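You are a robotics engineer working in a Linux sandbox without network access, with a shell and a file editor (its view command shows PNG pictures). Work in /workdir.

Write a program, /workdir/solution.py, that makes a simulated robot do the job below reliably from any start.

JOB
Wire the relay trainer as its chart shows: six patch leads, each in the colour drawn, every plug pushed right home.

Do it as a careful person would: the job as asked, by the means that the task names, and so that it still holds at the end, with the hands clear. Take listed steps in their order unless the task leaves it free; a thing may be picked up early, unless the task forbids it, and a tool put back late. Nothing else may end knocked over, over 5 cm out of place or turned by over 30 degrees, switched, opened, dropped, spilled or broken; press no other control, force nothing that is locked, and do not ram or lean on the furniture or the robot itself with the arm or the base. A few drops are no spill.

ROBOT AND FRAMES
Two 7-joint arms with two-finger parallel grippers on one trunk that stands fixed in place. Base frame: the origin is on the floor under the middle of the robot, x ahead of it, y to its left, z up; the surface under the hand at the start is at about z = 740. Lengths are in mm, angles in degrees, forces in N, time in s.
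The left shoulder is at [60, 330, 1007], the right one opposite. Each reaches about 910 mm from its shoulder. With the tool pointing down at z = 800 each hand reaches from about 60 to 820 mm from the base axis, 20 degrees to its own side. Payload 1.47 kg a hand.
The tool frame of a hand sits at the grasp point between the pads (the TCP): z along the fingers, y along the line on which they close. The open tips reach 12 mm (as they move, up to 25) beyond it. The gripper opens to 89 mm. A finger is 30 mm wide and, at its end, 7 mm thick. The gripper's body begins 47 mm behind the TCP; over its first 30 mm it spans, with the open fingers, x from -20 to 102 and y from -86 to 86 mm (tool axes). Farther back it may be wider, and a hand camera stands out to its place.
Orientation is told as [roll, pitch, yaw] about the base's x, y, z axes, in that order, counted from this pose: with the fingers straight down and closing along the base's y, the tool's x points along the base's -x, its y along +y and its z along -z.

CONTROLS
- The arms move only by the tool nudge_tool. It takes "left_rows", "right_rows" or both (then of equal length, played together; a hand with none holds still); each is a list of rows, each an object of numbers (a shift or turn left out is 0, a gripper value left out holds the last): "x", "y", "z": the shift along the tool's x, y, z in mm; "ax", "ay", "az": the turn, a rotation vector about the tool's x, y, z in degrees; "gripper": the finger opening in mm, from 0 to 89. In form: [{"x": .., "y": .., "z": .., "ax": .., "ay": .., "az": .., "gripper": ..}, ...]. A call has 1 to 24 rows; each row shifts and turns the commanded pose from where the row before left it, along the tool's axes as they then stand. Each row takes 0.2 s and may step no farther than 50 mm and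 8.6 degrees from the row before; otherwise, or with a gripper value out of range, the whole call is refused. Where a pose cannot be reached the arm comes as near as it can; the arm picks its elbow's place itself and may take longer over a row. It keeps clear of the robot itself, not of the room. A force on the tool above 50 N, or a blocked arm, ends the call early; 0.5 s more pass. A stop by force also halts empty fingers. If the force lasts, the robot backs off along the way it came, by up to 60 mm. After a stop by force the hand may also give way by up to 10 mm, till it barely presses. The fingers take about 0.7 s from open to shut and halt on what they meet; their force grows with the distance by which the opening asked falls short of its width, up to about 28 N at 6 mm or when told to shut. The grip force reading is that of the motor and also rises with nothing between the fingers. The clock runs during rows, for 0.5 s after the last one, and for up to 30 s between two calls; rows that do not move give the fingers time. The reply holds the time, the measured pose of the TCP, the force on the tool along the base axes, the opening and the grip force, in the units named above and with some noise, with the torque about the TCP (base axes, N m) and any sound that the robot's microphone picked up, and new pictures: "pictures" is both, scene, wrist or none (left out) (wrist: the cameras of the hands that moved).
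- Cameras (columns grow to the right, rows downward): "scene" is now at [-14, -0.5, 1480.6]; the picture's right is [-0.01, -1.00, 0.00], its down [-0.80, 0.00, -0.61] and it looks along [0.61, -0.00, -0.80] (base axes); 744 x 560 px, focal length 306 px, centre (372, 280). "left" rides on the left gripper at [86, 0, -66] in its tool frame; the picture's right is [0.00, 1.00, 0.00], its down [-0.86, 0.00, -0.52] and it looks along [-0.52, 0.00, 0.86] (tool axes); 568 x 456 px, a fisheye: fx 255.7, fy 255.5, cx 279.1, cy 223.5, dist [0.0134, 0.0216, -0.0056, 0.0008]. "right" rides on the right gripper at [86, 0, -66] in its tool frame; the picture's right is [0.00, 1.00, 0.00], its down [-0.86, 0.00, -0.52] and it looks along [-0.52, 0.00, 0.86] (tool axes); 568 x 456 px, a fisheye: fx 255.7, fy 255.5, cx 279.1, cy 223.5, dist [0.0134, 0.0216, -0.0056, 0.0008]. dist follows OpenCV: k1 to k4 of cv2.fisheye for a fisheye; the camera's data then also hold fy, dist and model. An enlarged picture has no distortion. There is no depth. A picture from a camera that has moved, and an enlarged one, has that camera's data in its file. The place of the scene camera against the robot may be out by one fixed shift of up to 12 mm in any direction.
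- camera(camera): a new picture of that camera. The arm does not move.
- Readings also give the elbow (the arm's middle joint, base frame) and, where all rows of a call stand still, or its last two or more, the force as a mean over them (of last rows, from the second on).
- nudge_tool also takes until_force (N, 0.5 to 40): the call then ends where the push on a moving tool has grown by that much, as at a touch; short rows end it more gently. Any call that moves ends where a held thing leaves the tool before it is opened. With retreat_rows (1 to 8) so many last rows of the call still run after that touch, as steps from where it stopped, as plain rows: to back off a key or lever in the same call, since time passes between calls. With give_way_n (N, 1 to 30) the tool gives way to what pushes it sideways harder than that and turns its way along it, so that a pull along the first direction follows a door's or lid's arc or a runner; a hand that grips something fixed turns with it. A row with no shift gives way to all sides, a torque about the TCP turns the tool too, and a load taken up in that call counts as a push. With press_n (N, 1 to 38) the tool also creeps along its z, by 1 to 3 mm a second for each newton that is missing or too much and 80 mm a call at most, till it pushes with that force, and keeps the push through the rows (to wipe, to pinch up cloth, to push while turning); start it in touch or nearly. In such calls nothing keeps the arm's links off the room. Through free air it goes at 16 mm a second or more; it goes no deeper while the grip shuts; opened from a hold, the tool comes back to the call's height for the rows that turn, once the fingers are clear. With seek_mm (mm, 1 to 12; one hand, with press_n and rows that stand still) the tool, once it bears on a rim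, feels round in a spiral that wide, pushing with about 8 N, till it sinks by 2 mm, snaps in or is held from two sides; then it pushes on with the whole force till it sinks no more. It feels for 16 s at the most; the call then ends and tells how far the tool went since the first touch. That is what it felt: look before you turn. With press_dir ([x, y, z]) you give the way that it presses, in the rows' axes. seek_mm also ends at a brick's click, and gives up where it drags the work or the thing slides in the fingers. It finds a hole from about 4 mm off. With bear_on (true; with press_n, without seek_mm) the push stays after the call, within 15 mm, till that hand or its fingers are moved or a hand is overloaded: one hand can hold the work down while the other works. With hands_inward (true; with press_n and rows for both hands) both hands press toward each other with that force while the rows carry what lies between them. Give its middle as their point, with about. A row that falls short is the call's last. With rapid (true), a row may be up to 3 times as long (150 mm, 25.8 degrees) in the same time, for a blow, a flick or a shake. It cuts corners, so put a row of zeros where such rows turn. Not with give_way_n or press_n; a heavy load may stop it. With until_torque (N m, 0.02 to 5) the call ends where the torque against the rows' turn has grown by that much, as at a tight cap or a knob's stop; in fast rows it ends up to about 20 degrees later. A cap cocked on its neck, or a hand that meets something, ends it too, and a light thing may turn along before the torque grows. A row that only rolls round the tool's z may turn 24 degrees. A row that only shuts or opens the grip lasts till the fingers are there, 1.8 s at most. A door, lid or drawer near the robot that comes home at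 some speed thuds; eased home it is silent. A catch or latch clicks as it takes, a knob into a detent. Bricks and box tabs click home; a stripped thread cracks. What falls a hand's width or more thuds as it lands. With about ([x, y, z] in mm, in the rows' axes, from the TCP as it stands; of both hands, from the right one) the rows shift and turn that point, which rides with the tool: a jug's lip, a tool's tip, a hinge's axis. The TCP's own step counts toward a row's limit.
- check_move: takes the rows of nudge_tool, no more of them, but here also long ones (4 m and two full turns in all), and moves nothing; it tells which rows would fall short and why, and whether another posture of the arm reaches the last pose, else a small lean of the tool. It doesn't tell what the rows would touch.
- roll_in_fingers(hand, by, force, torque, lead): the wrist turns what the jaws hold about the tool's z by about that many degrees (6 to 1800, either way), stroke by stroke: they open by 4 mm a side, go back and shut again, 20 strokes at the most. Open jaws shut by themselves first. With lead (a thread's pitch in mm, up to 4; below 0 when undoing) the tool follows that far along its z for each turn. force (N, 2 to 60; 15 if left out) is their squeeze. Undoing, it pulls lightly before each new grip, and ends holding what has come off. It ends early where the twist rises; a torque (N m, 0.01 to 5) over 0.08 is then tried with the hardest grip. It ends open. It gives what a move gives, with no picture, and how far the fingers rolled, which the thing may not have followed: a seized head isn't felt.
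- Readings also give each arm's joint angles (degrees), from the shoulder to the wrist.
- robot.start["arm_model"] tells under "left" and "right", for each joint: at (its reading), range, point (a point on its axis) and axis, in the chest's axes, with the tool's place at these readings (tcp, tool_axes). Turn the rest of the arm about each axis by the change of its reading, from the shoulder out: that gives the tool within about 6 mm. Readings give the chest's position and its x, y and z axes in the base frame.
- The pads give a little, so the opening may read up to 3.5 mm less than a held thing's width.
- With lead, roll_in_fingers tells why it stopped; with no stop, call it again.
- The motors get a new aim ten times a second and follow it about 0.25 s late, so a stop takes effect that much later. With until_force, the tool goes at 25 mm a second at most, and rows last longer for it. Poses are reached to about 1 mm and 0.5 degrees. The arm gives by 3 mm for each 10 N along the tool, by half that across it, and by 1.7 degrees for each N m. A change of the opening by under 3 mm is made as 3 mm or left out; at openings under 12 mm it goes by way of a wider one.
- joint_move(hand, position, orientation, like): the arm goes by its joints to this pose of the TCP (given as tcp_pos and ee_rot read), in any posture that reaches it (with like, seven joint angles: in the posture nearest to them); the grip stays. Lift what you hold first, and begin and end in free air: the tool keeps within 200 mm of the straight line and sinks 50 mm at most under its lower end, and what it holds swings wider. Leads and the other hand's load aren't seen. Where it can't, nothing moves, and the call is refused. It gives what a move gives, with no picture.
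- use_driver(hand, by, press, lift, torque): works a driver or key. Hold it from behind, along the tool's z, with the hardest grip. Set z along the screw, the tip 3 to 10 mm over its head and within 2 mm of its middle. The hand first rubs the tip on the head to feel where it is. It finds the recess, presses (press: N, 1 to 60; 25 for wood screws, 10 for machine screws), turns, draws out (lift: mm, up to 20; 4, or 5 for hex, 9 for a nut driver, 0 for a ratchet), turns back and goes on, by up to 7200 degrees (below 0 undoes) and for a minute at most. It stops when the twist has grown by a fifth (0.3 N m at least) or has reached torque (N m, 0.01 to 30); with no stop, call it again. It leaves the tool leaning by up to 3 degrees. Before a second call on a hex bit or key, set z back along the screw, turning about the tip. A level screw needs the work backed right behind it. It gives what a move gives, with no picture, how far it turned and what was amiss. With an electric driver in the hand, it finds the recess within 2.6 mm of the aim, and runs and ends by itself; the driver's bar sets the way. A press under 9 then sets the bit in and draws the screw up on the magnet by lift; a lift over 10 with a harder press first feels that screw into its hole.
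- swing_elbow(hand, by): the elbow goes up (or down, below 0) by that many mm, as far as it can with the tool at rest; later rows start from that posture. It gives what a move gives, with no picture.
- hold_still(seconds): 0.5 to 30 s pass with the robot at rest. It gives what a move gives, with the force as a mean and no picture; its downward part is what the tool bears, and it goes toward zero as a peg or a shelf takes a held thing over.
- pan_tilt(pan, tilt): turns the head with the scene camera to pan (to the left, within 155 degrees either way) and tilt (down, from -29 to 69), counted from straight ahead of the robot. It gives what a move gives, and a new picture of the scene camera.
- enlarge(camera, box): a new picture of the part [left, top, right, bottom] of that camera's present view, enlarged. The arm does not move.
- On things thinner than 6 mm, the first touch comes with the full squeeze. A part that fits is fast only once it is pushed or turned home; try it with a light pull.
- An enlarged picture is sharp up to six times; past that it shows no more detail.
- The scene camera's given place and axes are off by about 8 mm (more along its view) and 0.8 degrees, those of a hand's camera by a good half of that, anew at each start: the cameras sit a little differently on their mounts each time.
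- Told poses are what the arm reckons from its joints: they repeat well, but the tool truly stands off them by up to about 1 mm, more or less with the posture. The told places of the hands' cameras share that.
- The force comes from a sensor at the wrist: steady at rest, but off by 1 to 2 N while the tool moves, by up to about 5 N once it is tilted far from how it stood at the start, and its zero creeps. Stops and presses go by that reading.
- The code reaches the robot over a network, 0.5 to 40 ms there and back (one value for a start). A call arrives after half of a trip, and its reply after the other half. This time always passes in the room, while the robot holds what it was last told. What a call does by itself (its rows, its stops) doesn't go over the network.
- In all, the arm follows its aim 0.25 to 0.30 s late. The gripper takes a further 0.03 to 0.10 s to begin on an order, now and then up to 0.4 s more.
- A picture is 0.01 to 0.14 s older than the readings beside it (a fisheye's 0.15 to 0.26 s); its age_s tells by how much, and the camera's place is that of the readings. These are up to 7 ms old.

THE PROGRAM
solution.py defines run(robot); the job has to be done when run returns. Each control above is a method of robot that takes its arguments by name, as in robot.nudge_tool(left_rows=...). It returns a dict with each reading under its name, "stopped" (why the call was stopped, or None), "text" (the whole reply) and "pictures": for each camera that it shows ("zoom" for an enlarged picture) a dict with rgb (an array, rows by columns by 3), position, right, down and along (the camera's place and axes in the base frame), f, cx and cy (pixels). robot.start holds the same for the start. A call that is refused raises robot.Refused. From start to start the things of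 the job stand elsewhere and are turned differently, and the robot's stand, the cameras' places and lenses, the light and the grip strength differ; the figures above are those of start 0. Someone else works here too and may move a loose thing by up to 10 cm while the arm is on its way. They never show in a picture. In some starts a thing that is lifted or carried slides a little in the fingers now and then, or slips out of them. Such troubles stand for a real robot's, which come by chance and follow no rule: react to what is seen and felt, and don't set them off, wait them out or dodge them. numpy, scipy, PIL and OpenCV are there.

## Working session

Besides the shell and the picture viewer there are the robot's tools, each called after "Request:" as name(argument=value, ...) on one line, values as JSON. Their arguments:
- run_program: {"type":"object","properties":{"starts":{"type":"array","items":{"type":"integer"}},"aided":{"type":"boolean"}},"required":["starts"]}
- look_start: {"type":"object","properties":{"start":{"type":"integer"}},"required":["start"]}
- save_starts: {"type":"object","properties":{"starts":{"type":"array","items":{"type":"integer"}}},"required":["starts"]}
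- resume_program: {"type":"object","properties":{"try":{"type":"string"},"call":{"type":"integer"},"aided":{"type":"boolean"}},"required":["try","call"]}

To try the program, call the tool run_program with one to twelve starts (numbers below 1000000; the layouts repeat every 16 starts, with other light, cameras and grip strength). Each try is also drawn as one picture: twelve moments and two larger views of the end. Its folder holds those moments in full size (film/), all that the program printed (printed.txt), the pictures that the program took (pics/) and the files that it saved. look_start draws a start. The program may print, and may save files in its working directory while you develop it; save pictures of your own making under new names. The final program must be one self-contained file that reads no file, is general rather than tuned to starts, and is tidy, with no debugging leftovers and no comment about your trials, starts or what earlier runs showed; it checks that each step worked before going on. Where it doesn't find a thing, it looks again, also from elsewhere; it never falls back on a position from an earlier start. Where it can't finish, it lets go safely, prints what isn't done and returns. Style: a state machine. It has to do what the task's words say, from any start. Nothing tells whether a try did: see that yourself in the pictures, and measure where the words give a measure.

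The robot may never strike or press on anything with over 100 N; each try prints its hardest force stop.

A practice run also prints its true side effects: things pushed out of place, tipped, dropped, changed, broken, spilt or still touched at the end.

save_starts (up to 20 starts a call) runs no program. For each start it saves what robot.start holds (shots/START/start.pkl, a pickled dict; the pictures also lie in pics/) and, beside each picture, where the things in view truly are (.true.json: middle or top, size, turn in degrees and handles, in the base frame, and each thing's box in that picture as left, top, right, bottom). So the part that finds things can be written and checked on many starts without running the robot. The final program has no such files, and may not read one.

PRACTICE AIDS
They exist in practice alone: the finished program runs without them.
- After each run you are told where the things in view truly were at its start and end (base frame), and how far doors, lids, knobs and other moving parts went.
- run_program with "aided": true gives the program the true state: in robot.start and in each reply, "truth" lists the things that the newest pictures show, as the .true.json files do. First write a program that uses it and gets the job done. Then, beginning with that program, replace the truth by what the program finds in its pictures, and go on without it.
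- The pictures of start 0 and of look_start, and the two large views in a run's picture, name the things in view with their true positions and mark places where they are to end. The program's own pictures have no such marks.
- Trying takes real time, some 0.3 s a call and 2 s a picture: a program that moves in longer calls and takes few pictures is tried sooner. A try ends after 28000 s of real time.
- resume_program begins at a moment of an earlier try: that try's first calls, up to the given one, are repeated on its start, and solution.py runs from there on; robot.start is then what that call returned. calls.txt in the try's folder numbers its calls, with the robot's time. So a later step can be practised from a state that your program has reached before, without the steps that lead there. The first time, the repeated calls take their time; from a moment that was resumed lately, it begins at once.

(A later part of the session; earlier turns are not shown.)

```bash
cd /workdir; cat dev/src/2_plugs.py dev/src/3_chart.py
```

```text
# ---------------------------------------------------------------- loose plugs

OUTWARDS = np.array([direction(a)[:2] for a in range(0, 360, 15)])


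def tail_evidence(view, colour, rod):
    """Above 0 where the view shows the white sleeve and the cord at the rod's tail, not its tip."""
    def evidence(rod):
        across = unit(np.cross(rod.axis, rod.middle - view.frame.origin))
        sleeve = rod.at(np.arange(51.0, 57))[:, None] + np.outer(span(2, 1), across)
        cord = rod.at(np.arange(64.0, 71))[:, None] + np.outer(span(4, 1), across)
        return (lightness(view.sample(sleeve)).mean() / 255
                + tint(view.sample(cord), colour).max(1).mean())
    return evidence(rod) - evidence(rod.flipped())


def spot_plugs(view, colour, points, usable):
    """Rough places of the plugs of a colour, from the picture laid onto a grid of points 1 mm apart."""
    flat = view.sample(points, tint(view.rgb, colour)) * usable
    thick = cv2.morphologyEx(cv2.morphologyEx(flat, cv2.MORPH_CLOSE, disc(3)), cv2.MORPH_OPEN, disc(9))
    count, labels = cv2.connectedComponents((thick > 0.25).astype(np.uint8))
    rods = []
    for label in range(1, count):
        blob = labels == label
        blob &= thick > 0.55 * thick[blob].max()
        if 170 < blob.sum() < 1500:
            cloud = points[blob]
            axis = np.linalg.svd(cloud[:, :2] - cloud[:, :2].mean(0), full_matrices=False)[2][0]
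            rod = Rod.around(np.median(cloud, axis=0), np.r_[axis, 0])
            rods.append(rod if tail_evidence(view, colour, rod) > 0 else rod.flipped())
    return rods


def body_outline(view, colour, rod):
    """How far the picture's plug body near the rod extends in each direction, in pixels, or None."""
    scale = view.pixels_per_mm(rod.middle)
    middle = view.project(rod.middle)
    if not view.shows(rod.middle, border=12 * scale):
        return None
    magnify = 4 / scale  # the cut-out has four pixels to the millimetre
    shift = np.c_[magnify * np.eye(2), 140 - magnify * middle]
    strength = cv2.warpAffine(tint(view.rgb, colour), shift, (281, 281), flags=cv2.INTER_LINEAR)
    strength = cv2.GaussianBlur(strength, (0, 0), 1.0)
    level = np.percentile(strength[116:165, 116:165], 85)
    if level < 0.25:
        return None
    mask = cv2.morphologyEx((strength > 0.52 * level).astype(np.uint8), cv2.MORPH_CLOSE, disc(15))
    count, labels, _, centres = cv2.connectedComponentsWithStats(
        cv2.morphologyEx(mask, cv2.MORPH_OPEN, disc(25)))
    if count < 2:
        return None
    body = (labels == 1 + np.argmin(distance(centres[1:], [140, 140]))).astype(np.uint8)
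    pixels = np.argwhere(cv2.dilate(body, disc(7)) & mask)[:, ::-1]
    return (((pixels - 140) / magnify + middle) @ OUTWARDS.T).max(0)


def fit_plug(sightings, guess, trust_height):
    """The rod whose body best fits the outlines, given with their views, and the misfit in mm."""
    def unpack(x):
        return Rod.around(x[:3], direction(x[3], x[4]))

    def misfits(x):
        rings = unpack(x).rings(PROFILE[4:8])
        return np.concatenate([
            ((view.project(rings) @ OUTWARDS.T).max(0) - outline) / view.pixels_per_mm(x[:3]) + x[5]
            for view, outline in sightings])

    start = np.r_[guess.middle, azimuth_of(guess.axis), elevation_of(guess.axis), 0]
    weights = np.array([0, 0, 10, 0, 3, 3] if trust_height else [0, 0, 0.01, 0, 0.02, 3])
    fit = least_squares(lambda x: np.r_[misfits(x), (x - start) * weights], start,
                        loss="soft_l1", f_scale=0.5, x_scale=[1, 1, 1, 4, 4, 1], max_nfev=40)
    return unpack(fit.x), np.sqrt(np.mean(misfits(fit.x) ** 2))


def plug_edges(rod, eye, held):
    """Points where the eye sees an edge of the plug, the directions across these edges, and whether
    the lead's colour lies on that side (1), on the other (-1) or need not lie on either (0).
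    The pads hide the flanks of a held plug, and its front end mirrors the panel."""
    near = unit(np.cross(rod.axis, np.cross(eye - rod.middle, rod.axis)))
    side = np.cross(rod.axis, near)
    angles = np.radians(np.arange(0, 360, 12))[:, None]
    circle = np.cos(angles) * near + np.sin(angles) * side
    rings = PROFILE[[1, 3, 4, 5, 6, 7, 8, 9, 10]]
    lengths = np.r_[3:16:2, 20:45:2.5, 49.5:59:1.5]
    flank = np.interp(lengths, *PROFILE.T)[:, None] * side
    points = np.concatenate([rod.at(along) + radius * circle for along, radius in rings]
                            + [rod.at(lengths) + flank, rod.at(lengths) - flank])
    tangents = np.concatenate([np.cross(rod.axis, circle)] * len(rings) + [[rod.axis] * 2 * len(lengths)])
    rays = unit(points - eye)
    normals = unit(np.cross(rays, tangents))

    def part_seen(through):
        samples = through[:, None] + np.arange(-35, 35, 0.2)[:, None] * rays[:, None] - rod.tip
        along = -samples @ rod.axis
        inside = np.sum(samples ** 2, -1) - along ** 2 < np.interp(along, *PROFILE.T) ** 2
        first = along[np.arange(len(through)), inside.argmax(1)]
        return np.where(inside.any(1), np.searchsorted(PART_ENDS, first), len(PART_ENDS) + 1)

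    ahead, behind = part_seen(points + 0.15 * normals), part_seen(points - 0.15 * normals)
    edge, signs = ahead != behind, PART_COLOURED[ahead] - PART_COLOURED[behind]
    if held:
        edge &= np.abs((points - rod.tip) @ side) < 4.8
        signs *= (points - rod.middle) @ rod.axis < 0
    return points[edge], normals[edge], signs[edge]


def lead_contrast(view, colour, blur):
    """An image that is high on the lead's colour and low on white."""
    return cv2.GaussianBlur(tint(view.rgb, colour) - lightness(view.rgb) / 255, (0, 0), blur)


def edge_strength(view, image, points, normals, signs, width):
    step = view.sample(points + width * normals, image) - view.sample(points - width * normals, image)
    return np.where(signs == 0, np.abs(step), signs * step)


def trace_plug(view, colour, rod, expected, stiffness, held=False):
    """Move the rod onto the plug's edges. The matrix `stiffness` acts on how far its middle and its
    axis are from the expected ones. Gives the rod and the share of its edges that were found."""
    image = lead_contrast(view, colour, 0.8)
    width = max(0.25, 0.8 / view.pixels_per_mm(rod.middle))
    for reach in 2.5, 1.8, 1.2, 0.8, 0.8:
        points, normals, signs = plug_edges(rod, view.frame.origin, held)
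        offsets = span(reach, 0.1)
        strength = edge_strength(view, image, points[:, None] + offsets[:, None] * normals[:, None],
                                 normals[:, None], signs[:, None], width)
        best = np.argmax(strength * (1 - 0.3 * (offsets / reach) ** 2), axis=1)
        clear = np.clip(strength.max(1) / 0.2, 0, 1) * (best > 0) * (best < len(offsets) - 1) * view.shows(points)
        rows = np.c_[normals, normals * ((points - rod.middle) @ rod.axis)[:, None]]
        drift = np.r_[rod.middle - expected.middle, rod.axis - expected.axis]
        change = np.zeros(6)
        for _ in range(6):
            trust = clear / np.hypot(1, (rows @ change - offsets[best]) / (0.25 * reach)) ** 1.5
            change = np.linalg.lstsq(np.vstack([rows * trust[:, None], stiffness, np.r_[0, 0, 0, 1e3 * rod.axis]]),
                                     np.r_[offsets[best] * trust, -stiffness @ drift, 0], rcond=None)[0]
        rod = Rod.around(rod.middle + change[:3], unit(rod.axis + change[3:]))
    return rod, np.mean((clear > 0.25) & (np.abs(rows @ change - offsets[best]) < 0.4))


def measure_lying_plug(views, colour, rough):
    """The plug's place from a far and a close view, and the share of its edges that were found."""
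    sightings = [(view, body_outline(view, colour, rough)) for view in views]
    guesses = [rough]
    if sightings[-1][1] is not None:
        guesses = [fit_plug(sightings[-1:], rough, trust_height=True)[0]]
    flat, share = trace_plug(views[-1], colour, guesses[0], guesses[0], np.diag([0.03, 0.03, 2, 1, 1, 100]))
    if all(outline is not None for _, outline in sightings):
        guesses.append(fit_plug(sightings, rough, trust_height=False)[0])
    fits = [(flat, share + 0.08)] + [trace_plug(views[-1], colour, guess, guess, np.diag([0.05] * 3 + [1] * 3))
                                     for guess in guesses]
    return max(fits, key=lambda fit: fit[1])


def measure_held_plug(view, colour, tool, expected):
    """How the plug sits between the fingers, in the tool's frame, and the share of its edges found.
    It may have turned about the pinch and slid, more readily along itself than across."""
    image, closing = lead_contrast(view, colour, 0.3 * view.pixels_per_mm(tool.origin)), tool.axes[:, 1]
    expected = expected.out(tool)
    shifts = np.stack(np.meshgrid(span(16, 0.8), span(8, 0.8), span(0.8, 0.8)), -1).reshape(-1, 3)
    guesses = []
    for pitch in span(42, 3.0):
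        axis = turn(closing * pitch) @ expected.axis
        rod = Rod(expected.at(PINCHED_AT) + PINCHED_AT * axis, axis)
        points, normals, signs = plug_edges(rod, view.frame.origin, held=True)
        moves = shifts @ [axis, np.cross(axis, closing), closing]
        strength = edge_strength(view, image, points + moves[:, None], normals, signs, 0.45)
        score = np.clip(strength, -0.1, 0.3).mean(1) - np.abs(shifts) @ [0.0006, 0.002, 0] - 0.0003 * abs(pitch)
        guesses.append((score.max(), Rod(rod.tip + moves[score.argmax()], axis)))
    fits = []
    for _, rod in sorted(guesses, key=lambda guess: -guess[0])[:3]:
        across = np.cross(rod.axis, closing)
        stiffness = np.array([np.r_[0.4 * across, 0.4 * (BODY_MIDDLE - PINCHED_AT) * across],
                              np.r_[0.05 * rod.axis, 0, 0, 0], np.r_[0, 0, 0, across], np.r_[0, 0, 0, 30 * closing]])
        fits.append(trace_plug(view, colour, rod, expected, stiffness, held=True))
    rod, share = max(fits, key=lambda fit: fit[1])
    return rod.into(tool), share


def cord_distances(view, points, usable, colour, rods):
    """For each pair of rods, a cost of getting from tail to tail that is low along a cord."""
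    flat = (view.sample(points, tint(view.rgb, colour)) * usable)
    flat = cv2.dilate(flat, disc(3))[::3, ::3]
    places = points[::3, ::3].reshape(-1, 3)
    toll = np.interp(flat, [0.08, 0.25], [30, 1]).ravel()
    index = np.arange(toll.size).reshape(flat.shape)
    a = np.concatenate([index[1:].ravel(), index[:, 1:].ravel()])
    b = np.concatenate([index[:-1].ravel(), index[:, :-1].ravel()])
    graph = coo_matrix((toll[a] + toll[b], (a, b)), shape=(toll.size,) * 2)
    tails = [np.argmin(distance(places, rod.at(TAIL + 4))) for rod in rods]
    for rod in rods:
        body = distance(places, rod.at(25.0)) < 22
        graph.data[body[a] | body[b]] = 60
    return dijkstra(graph.tocsr(), directed=False, indices=tails)[:, tails]


# ---------------------------------------------------------------- the chart

def chart_planes():
    """Planes in which the chart's face may stand, scaled so that its symbols match the sockets."""
    for x, yaw in itertools.product(range(720, 1100, 20), range(-24, 25, 6)):
        axes = turn(UP * yaw) @ turn([0, CHART_TILT - 90, 0])
        yield Frame(np.array([x, -40.0, 980.0]), axes * CHART_SCALE)


def flatten_chart(view, plane):
    """The chart's socket field as a straight picture with its grid, and the symbols' pixels."""
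    symbols = find_collars(view, plane, SOCKETS, reach=10, least=0.5)
    if len(symbols) < 10:
        return None
    pixels = view.project(np.array(list(symbols.values())))
    places = np.array([SOCKETS[name][:2] for name in symbols])
    mapping, _ = cv2.findHomography(places, pixels, cv2.RANSAC, 2.5 * view.pixels_per_mm(plane.origin))
    if mapping is None:
        return None
    points = grid(span(70, 1.0) - 50, span(185, 1.0))
    pixels = cv2.perspectiveTransform(points[..., :2], mapping).astype(np.float32)
    return cv2.remap(view.rgb, pixels[..., 0], pixels[..., 1], cv2.INTER_LINEAR), points


def trace_lines(on_line, points):
    """The cheapest way along the lines between each two symbols that have one, as its cost beyond
    its length and its pixels. Bends cost extra, so a way runs straight on where two lines cross."""
    from_symbol = {name: distance(points, place) for name, place in SOCKETS.items()}
    toll = np.where(on_line, 1.0, 14.0)
    toll[np.min(list(from_symbol.values()), axis=0) < SYMBOL_RADIUS] = 200
    index, toll = np.arange(toll.size).reshape(toll.shape), toll.ravel()
    here = index[1:-1, 1:-1].ravel()
    steps = [(1, 0), (1, 1), (0, 1), (-1, 1), (-1, 0), (-1, -1), (0, -1), (1, -1)]
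    edges = []
    for way, step in enumerate(steps):
        there = here + step[0] * index.shape[1] + step[1]
        for bend in (-1, 0, 1):
            edges.append((here * 8 + (way + bend) % 8, there * 8 + way,
                          toll[there] * np.hypot(*step) + 40 * abs(bend)))
    a, b, cost = (np.concatenate(column) for column in zip(*edges))
    graph = coo_matrix((cost, (a, b)), shape=(toll.size * 8,) * 2).tocsr()
    rims = {name: index[on_line & (gap < SYMBOL_RADIUS + 1.5)] for name, gap in from_symbol.items()}
    rims = {name: (rim[:, None] * 8 + np.arange(8)).ravel() for name, rim in rims.items() if len(rim)}
    ways = {}
    for start, end in itertools.combinations(rims, 2):
        costs, before, _ = dijkstra(graph, indices=rims[start], min_only=True, return_predecessors=True)
        states = [rims[end][np.argmin(costs[rims[end]])]]
        while before[states[-1]] >= 0:
            states.append(before[states[-1]])
        pixels = np.array(states) // 8
        if np.sum(toll[pixels] > 1) <= 18:
            drawn = np.isin(index, pixels).astype(np.uint8)
            ways[start, end] = (costs[states[0]] - len(pixels), cv2.dilate(drawn, disc(9)) > 0)
    return ways


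def read_wiring(picture, points):
    """The chart's connections as (colour, socket, socket), or None where they are not clear."""
    off_symbols = np.min([distance(points, place) for place in SOCKETS.values()], 0) > SYMBOL_RADIUS
    wiring = []
    for colour in COLOURS:
        strength = cv2.morphologyEx(tint(picture, colour), cv2.MORPH_TOPHAT, disc(9)) * off_symbols
        on_line = strength > 0.45 * max(np.percentile(strength, 99.6), 0.15)
        ways = trace_lines(on_line, points)
        readings = [(np.inf, np.inf, ())]
        for count in (1, 2, 3):
            for pairs in itertools.combinations(ways, count):
                if len({name for pair in pairs for name in pair}) == 2 * count:
                    left_over = np.sum(on_line & ~np.any([ways[pair][1] for pair in pairs], axis=0))
                    readings.append((sum(ways[pair][0] for pair in pairs) + 5 * left_over, left_over, pairs))
        _, left_over, pairs = min(readings)
        if left_over > 0.12 * on_line.sum():
            return None
        wiring += [(colour, *pair) for pair in pairs]
    sockets = {name for link in wiring for name in link[1:]}
    return wiring if len(wiring) == LEAD_COUNT and len(sockets) == 2 * LEAD_COUNT else None
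```

```bash
cd /workdir; cat dev/src/4_arm.py dev/src/5_hand.py
```

```text
# ---------------------------------------------------------------- the arm and what is in its way

def box_points(xs, ys, zs, step):
    """Points on the faces of a box."""
    ticks = [np.linspace(a, b, max(2, int(np.ceil(abs(b - a) / step)) + 1)) for a, b in (xs, ys, zs)]
    points = np.stack(np.meshgrid(*ticks, indexing="ij"), -1)
    on_face = np.ones(points.shape[:3], bool)
    on_face[1:-1, 1:-1, 1:-1] = False
    return points[on_face]


def finger_points(opening):
    """The outline of both fingers in the tool's frame."""
    half = opening / 2
    finger = np.concatenate([box_points((-15, 15), (half, half + 7), (15, 25), 7.5),
                             box_points((-15, 15), (half, half + 14), (-20, 14), 10)])
    return np.concatenate([finger, finger * [1, -1, 1]])


def hand_points(opening):
    """The outline of the gripper behind its fingers, with the camera, in the tool's frame."""
    half = opening / 2
    link = np.linspace([7, half + 14, -20], [7, half + 52, -45], 6)
    side = np.concatenate([box_points((-13, 13), (half, half + 18), (-47, -25), 11),
                           link, link * [-1, 1, 1]])
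    return np.concatenate([side, side * [1, -1, 1],
                           box_points((-22, 31), (-52, 52), (-77, -47), 13),
                           box_points((-37, 37), (-50, 50), (-160, -77), 25),
                           box_points((-57, -33), (-17, 17), (-121, -83), 17),
                           box_points((70, 104), (-18, 18), (-107, -66), 12),
                           box_points((104, 116), (-18, 18), (-100, -80), 12),
                           box_points((-38, 38), (-38, 38), (-290, -160), 40)])


class Relief:
    """A height map of what the arm must keep off."""
    STEP = 2.0
    CORNER = np.array([0.0, -900.0])

    def __init__(self, level):
        self.heights = np.full((650, 900), level, np.float32)

    def cells(self, points):
        cells = np.rint((points[..., :2] - self.CORNER) / self.STEP).astype(int)
        return np.clip(cells, 0, np.array(self.heights.shape) - 1)

    def add(self, points, top, margin):
        """Raise the map to `top` under the points' convex hull, widened by the margin."""
        angles = np.linspace(0, 360, 12, endpoint=False)
        rim = np.reshape(points, (-1, 1, 3)) + margin * np.array([direction(a) for a in angles])
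        cells = self.cells(rim.reshape(-1, 3))
        low, high = cells.min(0), cells.max(0) + 1
        mask = np.zeros(high - low, np.uint8)
        cv2.fillConvexPoly(mask, cv2.convexHull((cells - low)[:, ::-1].astype(np.int32)), 1)
        part = self.heights[low[0]:high[0], low[1]:high[1]]
        part[mask > 0] = np.maximum(part[mask > 0], top)

    def gap(self, points):
        """How high each point is above the map."""
        cells = self.cells(points)
        return points[..., 2] - self.heights[cells[..., 0], cells[..., 1]]


def carried_along(positions, axes, points):
    """Points of the tool's frame at many poses of the tool."""
    return positions[:, None] + points @ np.swapaxes(axes, 1, 2)


class Arm:
    """The kinematics of one arm, for many sets of joint angles at once."""
    LINK_RADIUS = 52.0

    def __init__(self, start, side):
        model = start["arm_model"][side]
        chest = Frame(np.array(start["chest position"]), np.array(start["chest axes"]).T)
        self.zero, self.limits = np.array(model["at"]), np.array(model["range"]).T
        self.pivots = chest.out(model["point"])
        self.hinges = unit(np.array(model["axis"]) @ chest.axes.T)
        u, _, vt = np.linalg.svd(chest.axes @ np.array(model["tool_axes"]).T)
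        self.tool = Frame(chest.out(model["tcp"]), u @ vt)
        self.sign = 1 if side == "left" else -1

    def forward(self, joints):
        """The tool's positions and axes, and the joints' pivots and hinges."""
        joints = np.atleast_2d(joints)
        axes, shift = np.tile(np.eye(3), (len(joints), 1, 1)), np.zeros((len(joints), 3))
        pivots, hinges = [], []
        for pivot, hinge, angles in zip(self.pivots, self.hinges, (joints - self.zero).T):
            pivots.append(axes @ pivot + shift)
            hinges.append(axes @ hinge)
            axes = axes @ turn(angles[:, None] * hinge)
            shift = pivots[-1] - axes @ pivot
        return (axes @ self.tool.origin + shift, axes @ self.tool.axes,
                np.stack(pivots, 1), np.stack(hinges, 1))

    def pose(self, joints):
        positions, axes, _, _ = self.forward(joints)
        return Frame(positions[0], axes[0])

    def solve(self, positions, axes, seeds, rounds=36):
        """Joint angles for these poses, each from its seed, and whether each pose is reached."""
        joints = np.array(np.atleast_2d(seeds), float)
        low, high = self.limits[0] + 6, self.limits[1] - 6
        low[3] = 36  # short of the stretched elbow
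        for count in range(rounds):
            now, now_axes, pivots, hinges = self.forward(joints)
            miss = np.c_[(positions - now) / 250, np.radians(turn_of(axes @ np.swapaxes(now_axes, 1, 2)))]
            columns = np.concatenate([np.cross(hinges, now[:, None] - pivots) / 250, hinges], -1)
            jacobian = np.swapaxes(columns, 1, 2)
            wish = 0.01 * (np.maximum(low + 12 - joints, 0) - np.maximum(joints - high + 12, 0))
            wish[:, 2] -= 0.002 * joints[:, 2]
            wish *= count < rounds - 10
            push = np.linalg.solve(jacobian @ columns + 2e-3 * np.eye(6),
                                   miss[..., None] - jacobian @ wish[..., None])
            step = (columns @ push)[..., 0] + wish
            step *= np.minimum(1, 0.4 / (np.abs(step).max(1, keepdims=True) + 1e-9))
            joints = np.clip(joints + np.degrees(step), low, high)
        return joints, np.linalg.norm(miss, axis=1) < 1e-3

    def postures(self, poses, present):
        """Joint angles that reach these poses, from several seeds, and the index of each one's pose."""
        wrists = [(60, -130), (60, 0), (60, 130), (-50, 0)]
        index = np.repeat(np.arange(len(poses)), len(wrists) + 1)
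        seeds = []
        for pose in poses:
            bearing = -self.sign * azimuth_of(pose.origin - self.pivots[0])
            seeds += [present] + [[bearing, 25, 0, 115, 0, bend, spin] for bend, spin in wrists]
        joints, reached = self.solve(np.array([pose.origin for pose in poses])[index],
                                     np.array([pose.axes for pose in poses])[index], seeds)
        return joints[reached], index[reached]

    def strain(self, joints):
        """A cost that grows near the joints' limits, the stretched elbow and a wound-up wrist."""
        room = np.minimum(joints - self.limits[0], self.limits[1] - joints)
        return (np.maximum(18 - room, 0).sum(1) / 6 + np.maximum(65 - joints[:, 3], 0) / 10
                + np.abs(joints[:, [2, 4, 6]]) @ [1 / 60, 1 / 90, 1 / 180])

    def link_gap(self, joints, relief):
        """How far the forearm and the wrist stay above the map."""
        pivots = self.forward(joints)[2]
        spine = np.concatenate([np.linspace(pivots[:, 3], pivots[:, 4], 7, axis=1), pivots[:, 6:]], 1)
        skin = [-UP] + [direction(a, -35) for a in range(0, 360, 60)]
        return relief.gap(spine[:, :, None] + self.LINK_RADIUS * np.array(skin)).min((1, 2))

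    def route(self, start, goal, allowed, stray, depth=2):
        """Postures to pass by straight moves of the joints, up to the goal, or None. `allowed`
        judges postures; `stray` is how far the tool may leave the straight line."""
        count = int(np.clip(np.abs(goal - start).max() / 3, 8, 40))
        way = np.linspace(start, goal, count)
        positions = self.forward(way)[0]
        line = np.linspace(positions[0], positions[-1], count)
        sinks = positions[:, 2].min() < line[:, 2].min() - 35
        if not sinks and distance(positions, line).max() < stray and allowed(way[1:-1]).all():
            return [goal]
        if depth == 0:
            return None
        halfway = (start + goal) / 2
        vias = line.mean(0) + np.array([[0, 0, 0], [0, 0, 25], [0, 0, 55], [-60, 0, 30], [0, 0, 100],
                                        [-80, 0, 80], [0, 0, 170]])
        joints, reached = self.solve(vias, self.pose(halfway).axes, [halfway] * len(vias), rounds=20)
        for via in joints[reached & allowed(joints)]:
            first = self.route(start, via, allowed, stray, depth - 1)
            second = first and self.route(via, goal, allowed, stray, depth - 1)
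            if second:
                return first + second
        return None


def trip(start, goals):
    """A cost for the way from one posture to others."""
    return np.abs(goals - start).max(-1) / 120


# ---------------------------------------------------------------- one hand of the robot

class Hand:
    """Moves, readings and pictures of one hand."""

    def __init__(self, robot, side):
        self.robot, self.side = robot, side
        self.arm = Arm(robot.start, side)
        self.sign = self.arm.sign
        self.reply = robot.start
        self.error = np.zeros(6)
        self.parked = False
        self.last_look = None

    def reading(self, name):
        return np.array(self.reply[f"{self.side}_{name}"], float)

    @property
    def pose(self):
        turned = Rotation.from_euler("xyz", self.reading("ee_rot"), degrees=True).as_matrix()
        return Frame(self.reading("tcp_pos"), turned @ TOOL_DOWN)

    @property
    def joints(self):
        return self.reading("joint angles")

    @property
    def opening(self):
        return float(self.reading("gripper_width"))

    def heard(self, sound):
        return any(line.startswith("heard") and sound in line for line in self.reply["text"].split("\n"))

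    def nudge(self, rows, **options):
        """Run the rows; False where they were stopped."""
        self.parked = False
        for first in range(0, len(rows), 24):
            self.reply = self.robot.nudge_tool(**{f"{self.side}_rows": rows[first:first + 24]}, **options)
            if self.reply["stopped"]:
                return False
        return True

    def glide(self, *targets, step=25.0, opening=None, **options):
        """Move the tool in straight lines through these poses; False where it was stopped."""
        rows, pose = [], self.pose
        for target in targets:
            shift, spin = target.origin - pose.origin, turn_of(pose.axes.T @ target.axes)
            count = int(np.ceil(max(np.linalg.norm(shift) / step, np.linalg.norm(spin) / 6, 1)))
            for done in range(count):
                values = np.r_[shift @ pose.axes @ turn(spin * done / count), spin] / count
                rows.append(dict(zip(("x", "y", "z", "ax", "ay", "az"), map(float, values))))
            pose = target
        if opening is not None:
            rows[0]["gripper"] = float(opening)
        return self.nudge(rows, **options)

    def shift(self, by, **options):
        return self.glide(self.pose.shifted(by), **options)

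    def grip(self, opening, wait=0):
        self.nudge([{"gripper": float(opening)}] + [{}] * wait)

    def press(self, force, rows, **options):
        """Push straight down with this force for so many rows, giving way sideways."""
        down = [float(v) for v in -UP @ self.pose.axes]
        return self.nudge([{}] * rows, press_n=force, press_dir=down, give_way_n=1, **options)

    def travel(self, route):
        """Go through these postures by the joints; False where that was refused or stopped."""
        self.parked = False
        for joints in route:
            pose = self.arm.pose(joints)
            angles = Rotation.from_matrix(pose.axes @ TOOL_DOWN).as_euler("xyz", degrees=True)
            try:
                self.reply = self.robot.joint_move(hand=self.side, position=pose.origin.tolist(),
                                                   orientation=angles.tolist(), like=joints.tolist())
            except self.robot.Refused:
                return False
            if self.reply["stopped"]:
                return False
        return True

    def look(self):
        picture = self.robot.camera(camera=self.side)["pictures"][self.side]
        view = View(picture, self.pose.axes, self.error)
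        self.last_look = (view, self.pose)
        return view

    def zoom(self, points):
        """An enlarged picture that holds these points."""
        view, pose = self.last_look
        box = view.box_round(pose.out(self.pose.into(points)))
        picture = self.robot.enlarge(camera=self.side, box=box)["pictures"]["zoom"]
        return View(picture, self.pose.axes, self.error)
```

```bash
cd /workdir; cat dev/src/6_plan.py
```

```text
# ---------------------------------------------------------------- the bench, and plans on it

@dataclass(eq=False)
class Plug:
    colour: str
    rod: Rod
    mate: "Plug" = None
    socket: str = None
    home: bool = False


@dataclass(frozen=True)
class Style:
    """A way to pinch a lying plug with a corner of the pads. The hand leans over its camera's side,
    which is the cord's unless flipped, rolls round the plug and is skewed against it."""
    lean: float
    roll: float = 0
    skew: float = 0
    flip: bool = False

    @property
    def fit_to_plug_in(self):
        return not self.flip and 18 <= self.lean <= 28 and abs(self.roll) <= 6 and abs(self.skew) <= 30

    @property
    def opening(self):
        return 22 + 0.45 * abs(self.skew)

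    @property
    def cost(self):
        if self.fit_to_plug_in:
            return abs(self.lean - 20) / 6 + abs(self.roll) / 3 + abs(self.skew) / 12
        return 14 + abs(self.lean) / 20 + abs(self.roll) / 4 + abs(self.skew) / 15


STYLES = [Style(*values) for values in itertools.chain(
    itertools.product((20, 26), (0, -6, 6), (0, -15, 15, -30, 30)),
    itertools.product((0, -12, 12, -24, 32, -36), (0, -8, 8, -15, 15), (0, -20, 20, -40, 40), (False, True)))]


@dataclass
class Pinch:
    """A style applied to a plug: the tool's pose, the way in, and how the plug will be held."""
    style: Style
    pose: Frame
    inwards: np.ndarray
    depth: float
    held: Rod

    @property
    def ready(self):
        return self.pose.shifted(-19 * self.inwards)

    @property
    def hover(self):
        return self.ready.shifted(65 * UP)


def make_pinch(rod, style, relief):
    ahead = -rod.axis if style.flip else rod.axis
    above = unit(UP - ahead * ahead[2])
    upright = (turn(above * style.skew) @ turn(ahead * style.roll)
               @ np.c_[-ahead, np.cross(above, ahead), -above])
    axes, inwards = upright @ turn([0, -style.lean, 0]), upright[:, 2]
    side, slope = (1 if style.lean >= 0 else -1), np.tan(np.radians(max(abs(style.lean), 1)))
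    overlap = min(15, BODY_RADIUS * (1 / slope - slope) / 2)
    pivot = rod.middle - side * (14.5 - overlap) * ahead
    corner = pivot + side * overlap * upright[:, 0] + BODY_RADIUS * inwards
    pose = Frame(corner - axes @ [15 * side, 0, 25], axes)
    blocked = max(0, -relief.gap(pose.out(finger_points(style.opening))).min()) / max(-inwards[2], 0.3)
    pose = pose.shifted(-blocked * inwards)
    turned = turn(above * style.skew)
    aligned = Rod(pivot + turned @ (rod.tip - pivot), turned @ rod.axis)
    return Pinch(style, pose, inwards, BODY_RADIUS - blocked, aligned.into(pose))


def plumb_pose(held, heading, tip):
    """The tool's pose, pointing to that azimuth, at which the held plug hangs plumb with its tip there."""
    axes = tool_axes(heading, 70)
    axes = Rotation.align_vectors([-UP], [axes @ held.axis])[0].as_matrix() @ axes
    return Frame(tip - axes @ held.tip, axes)


class Bench:
    """What is known of the things on the table."""

    def __init__(self):
        self.panel = None
        self.chart = None
        self.plugs = []

    @property
    def table(self):
        return NOMINAL_TABLE if self.panel is None else self.panel.origin[2] + TABLE_LEVEL

    def floor_of(self, socket):
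        return self.panel.out(SOCKETS[socket] + COLLAR_FLOOR * UP)

    def seated(self, socket):
        return Rod(self.floor_of(socket) - PIN_END * UP, -UP)

    def filled(self):
        return [plug.socket for plug in self.plugs if plug.socket]

    def loose(self, colour=None):
        return [plug for plug in self.plugs if not plug.socket and colour in (None, plug.colour)]

    def block(self, block):
        return self.panel.out(box_points(block[0:2], block[2:4], (PANEL_LEVEL, block[4]), 20))

    def chart_slices(self):
        """The chart's stand as upright blocks, each with its top."""
        for low, high in itertools.pairwise(range(-200, 121, 20)):
            face = self.chart.out([[low, -200, 0], [low, 200, 0]])
            yield (np.concatenate([face, face + 200 * direction(self.chart.yaw)]),
                   self.chart.out([high, 0, 0])[2])

    def relief(self, margin, arcs=False, without=()):
        """Heights of things widened by the margin, and with `arcs` of the cords over the sockets."""
        relief = Relief(self.table)
        if self.panel is not None:
            for block in TRAINER_BLOCKS:
                relief.add(self.block(block), self.panel.origin[2] + block[4], margin)
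        if self.chart is not None:
            for points, top in self.chart_slices():
                relief.add(points, top, margin + 12)
        for plug in self.plugs:
            if plug in without:
                continue
            if plug.socket:
                tail = self.seated(plug.socket).at(TAIL)
                relief.add(tail, tail[2] + (35 if arcs else 12), margin + (16 if arcs else BODY_RADIUS))
            else:
                ends = plug.rod.at(np.array([5, TAIL - 5]))
                relief.add(ends, ends[:, 2].max() + BODY_RADIUS, margin + BODY_RADIUS - 2)
        return relief

    def not_leads(self, view):
        """A mask of the picture's coloured things that are no loose leads."""
        things = [self.block(block) for block in TRAINER_BLOCKS[3:]]
        things += [Rod(self.floor_of(name), UP).rings([(0, 11.5)]) for name in ("+1", "+2", "-1", "-2")]
        things += [self.seated(name).rings([(PIN_END, 10), (SHOULDER + 6, 10)]) for name in self.filled()]
        things += [self.chart.out(grid(np.arange(x, x + 41, 20), np.arange(y, y + 51, 25)).reshape(-1, 3))
                   for x in range(-195, 60, 40) for y in range(-200, 200, 50)]
        mask = np.zeros(view.rgb.shape[:2], np.uint8)
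        for points in things:
            if view.frame.into(points)[:, 2].min() > 5:
                pixels = np.clip(view.project(points), -5000, 5000).astype(np.int32)
                cv2.fillConvexPoly(mask, cv2.convexHull(pixels), 1)
        return mask

    def table_grid(self, view, middle, reach):
        """Points 1 mm apart at the height of a lying plug, and where the view shows them freely."""
        points = grid(span(reach[0], 1.0), span(reach[1], 1.0)) + [*middle[:2], self.table + BODY_RADIUS]
        return points, view.shows(points) & (view.sample(points, self.not_leads(view)) == 0)

    def sight_plugs(self, view, colour, middle, reach):
        """The loose plugs of a colour that the view shows round a place, taken to lie flat."""
        rods = []
        for rod in spot_plugs(view, colour, *self.table_grid(view, middle, reach)):
            eye, level = view.frame.origin, self.panel.origin[2] + PANEL_LEVEL + BODY_RADIUS
            on_panel = eye + (rod.middle - eye) * (level - eye[2]) / (rod.middle[2] - eye[2])
            if np.all(np.abs(self.panel.into(on_panel)[:2]) < [110, 180]):
                rod = Rod.around(on_panel, rod.axis)
            outline = body_outline(view, colour, rod)
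            if outline is not None:
                rod, misfit = fit_plug([(view, outline)], rod, trust_height=True)
                evidence = tail_evidence(view, colour, rod)
                if misfit < 1.2 or abs(evidence) > 0.15:
                    rods.append(rod if evidence > 0 else rod.flipped())
        return rods

    def clearance(self, hand, relief, margin, held=None, anchor=None):
        """A test of postures: the arm and what it holds keep off the relief, and the cord slack."""
        points = np.concatenate([finger_points(40), hand_points(40)]
                                + ([held.at(np.arange(0.0, 60, 10))] if held else []))

        def allowed(joints):
            positions, axes, _, _ = hand.arm.forward(joints)
            good = relief.gap(carried_along(positions, axes, points)).min(1) > margin
            if anchor is not None:
                good &= distance(positions + axes @ held.at(TAIL), anchor) < CORD_SPAN
            return good & (hand.arm.link_gap(joints, relief) > margin)
        return allowed

    def pinches(self, hand, plug, rod, styles):
        """The ways in which this hand can pinch a plug lying there, as (cost, pinch, joints at hover)."""
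        tight, wide = (self.relief(margin, without=[plug]) for margin in (1.5, 8))
        options = []
        for style in styles:
            pinch = make_pinch(rod, style, tight)
            body = pinch.pose.out(hand_points(style.opening))
            if pinch.depth > (4.2 if style.fit_to_plug_in else 1.8) and tight.gap(body).min() > 4:
                snug = min(wide.gap(body).min() - 8, wide.gap(pinch.pose.out(finger_points(style.opening))).min() + 4)
                options.append((style.cost + 2.5 * (snug < 0), pinch))
        if not options:
            return []
        joints, index = hand.arm.postures([pinch.pose for _, pinch in options], hand.joints)
        if not len(index):
            return []
        hovers = [options[i][1].hover for i in index]
        raised, reached = hand.arm.solve(np.array([pose.origin for pose in hovers]),
                                         np.array([pose.axes for pose in hovers]), joints, rounds=10)
        good = reached & (hand.arm.link_gap(joints, wide) > 10) & (np.abs(raised - joints).max(1) < 45)
        costs = hand.arm.strain(joints) + trip(hand.joints, raised)
        return sorted(((options[i][0] + cost, options[i][1], hover)
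                       for i, cost, hover in zip(index[good], costs[good], raised[good])),
                      key=lambda option: option[0])

    def approaches(self, hand, plug, held, socket):
        """The ways in which this hand can put the held plug into the socket, as (cost, heading, joints)."""
        tight, wide = (self.relief(margin, arcs=margin > 5, without=[plug]) for margin in (2, 6))
        points = np.concatenate([hand_points(24), finger_points(24) + [3, 0, 0]])
        options = []
        for heading in self.panel.yaw + np.arange(-60, 61, 10):
            pose = plumb_pose(held, heading, self.seated(socket).tip + 2 * UP)
            if tight.gap(pose.out(points)).min() > 0:
                crowded = np.mean(wide.gap(pose.out(points)) < 0)
                options.append((abs(heading - self.panel.yaw) / 30 + min(100 * crowded, 3), heading, pose))
        if not options:
            return []
        joints, index = hand.arm.postures([pose for *_, pose in options], hand.joints)
        if not len(index):
            return []
        good = hand.arm.link_gap(joints, wide) > 5
        costs = hand.arm.strain(joints) + trip(hand.joints, joints)
        return sorted(((options[i][0] + cost, options[i][1], posture)
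                       for i, cost, posture in zip(index[good], costs[good], joints[good])),
                      key=lambda option: option[0])
```

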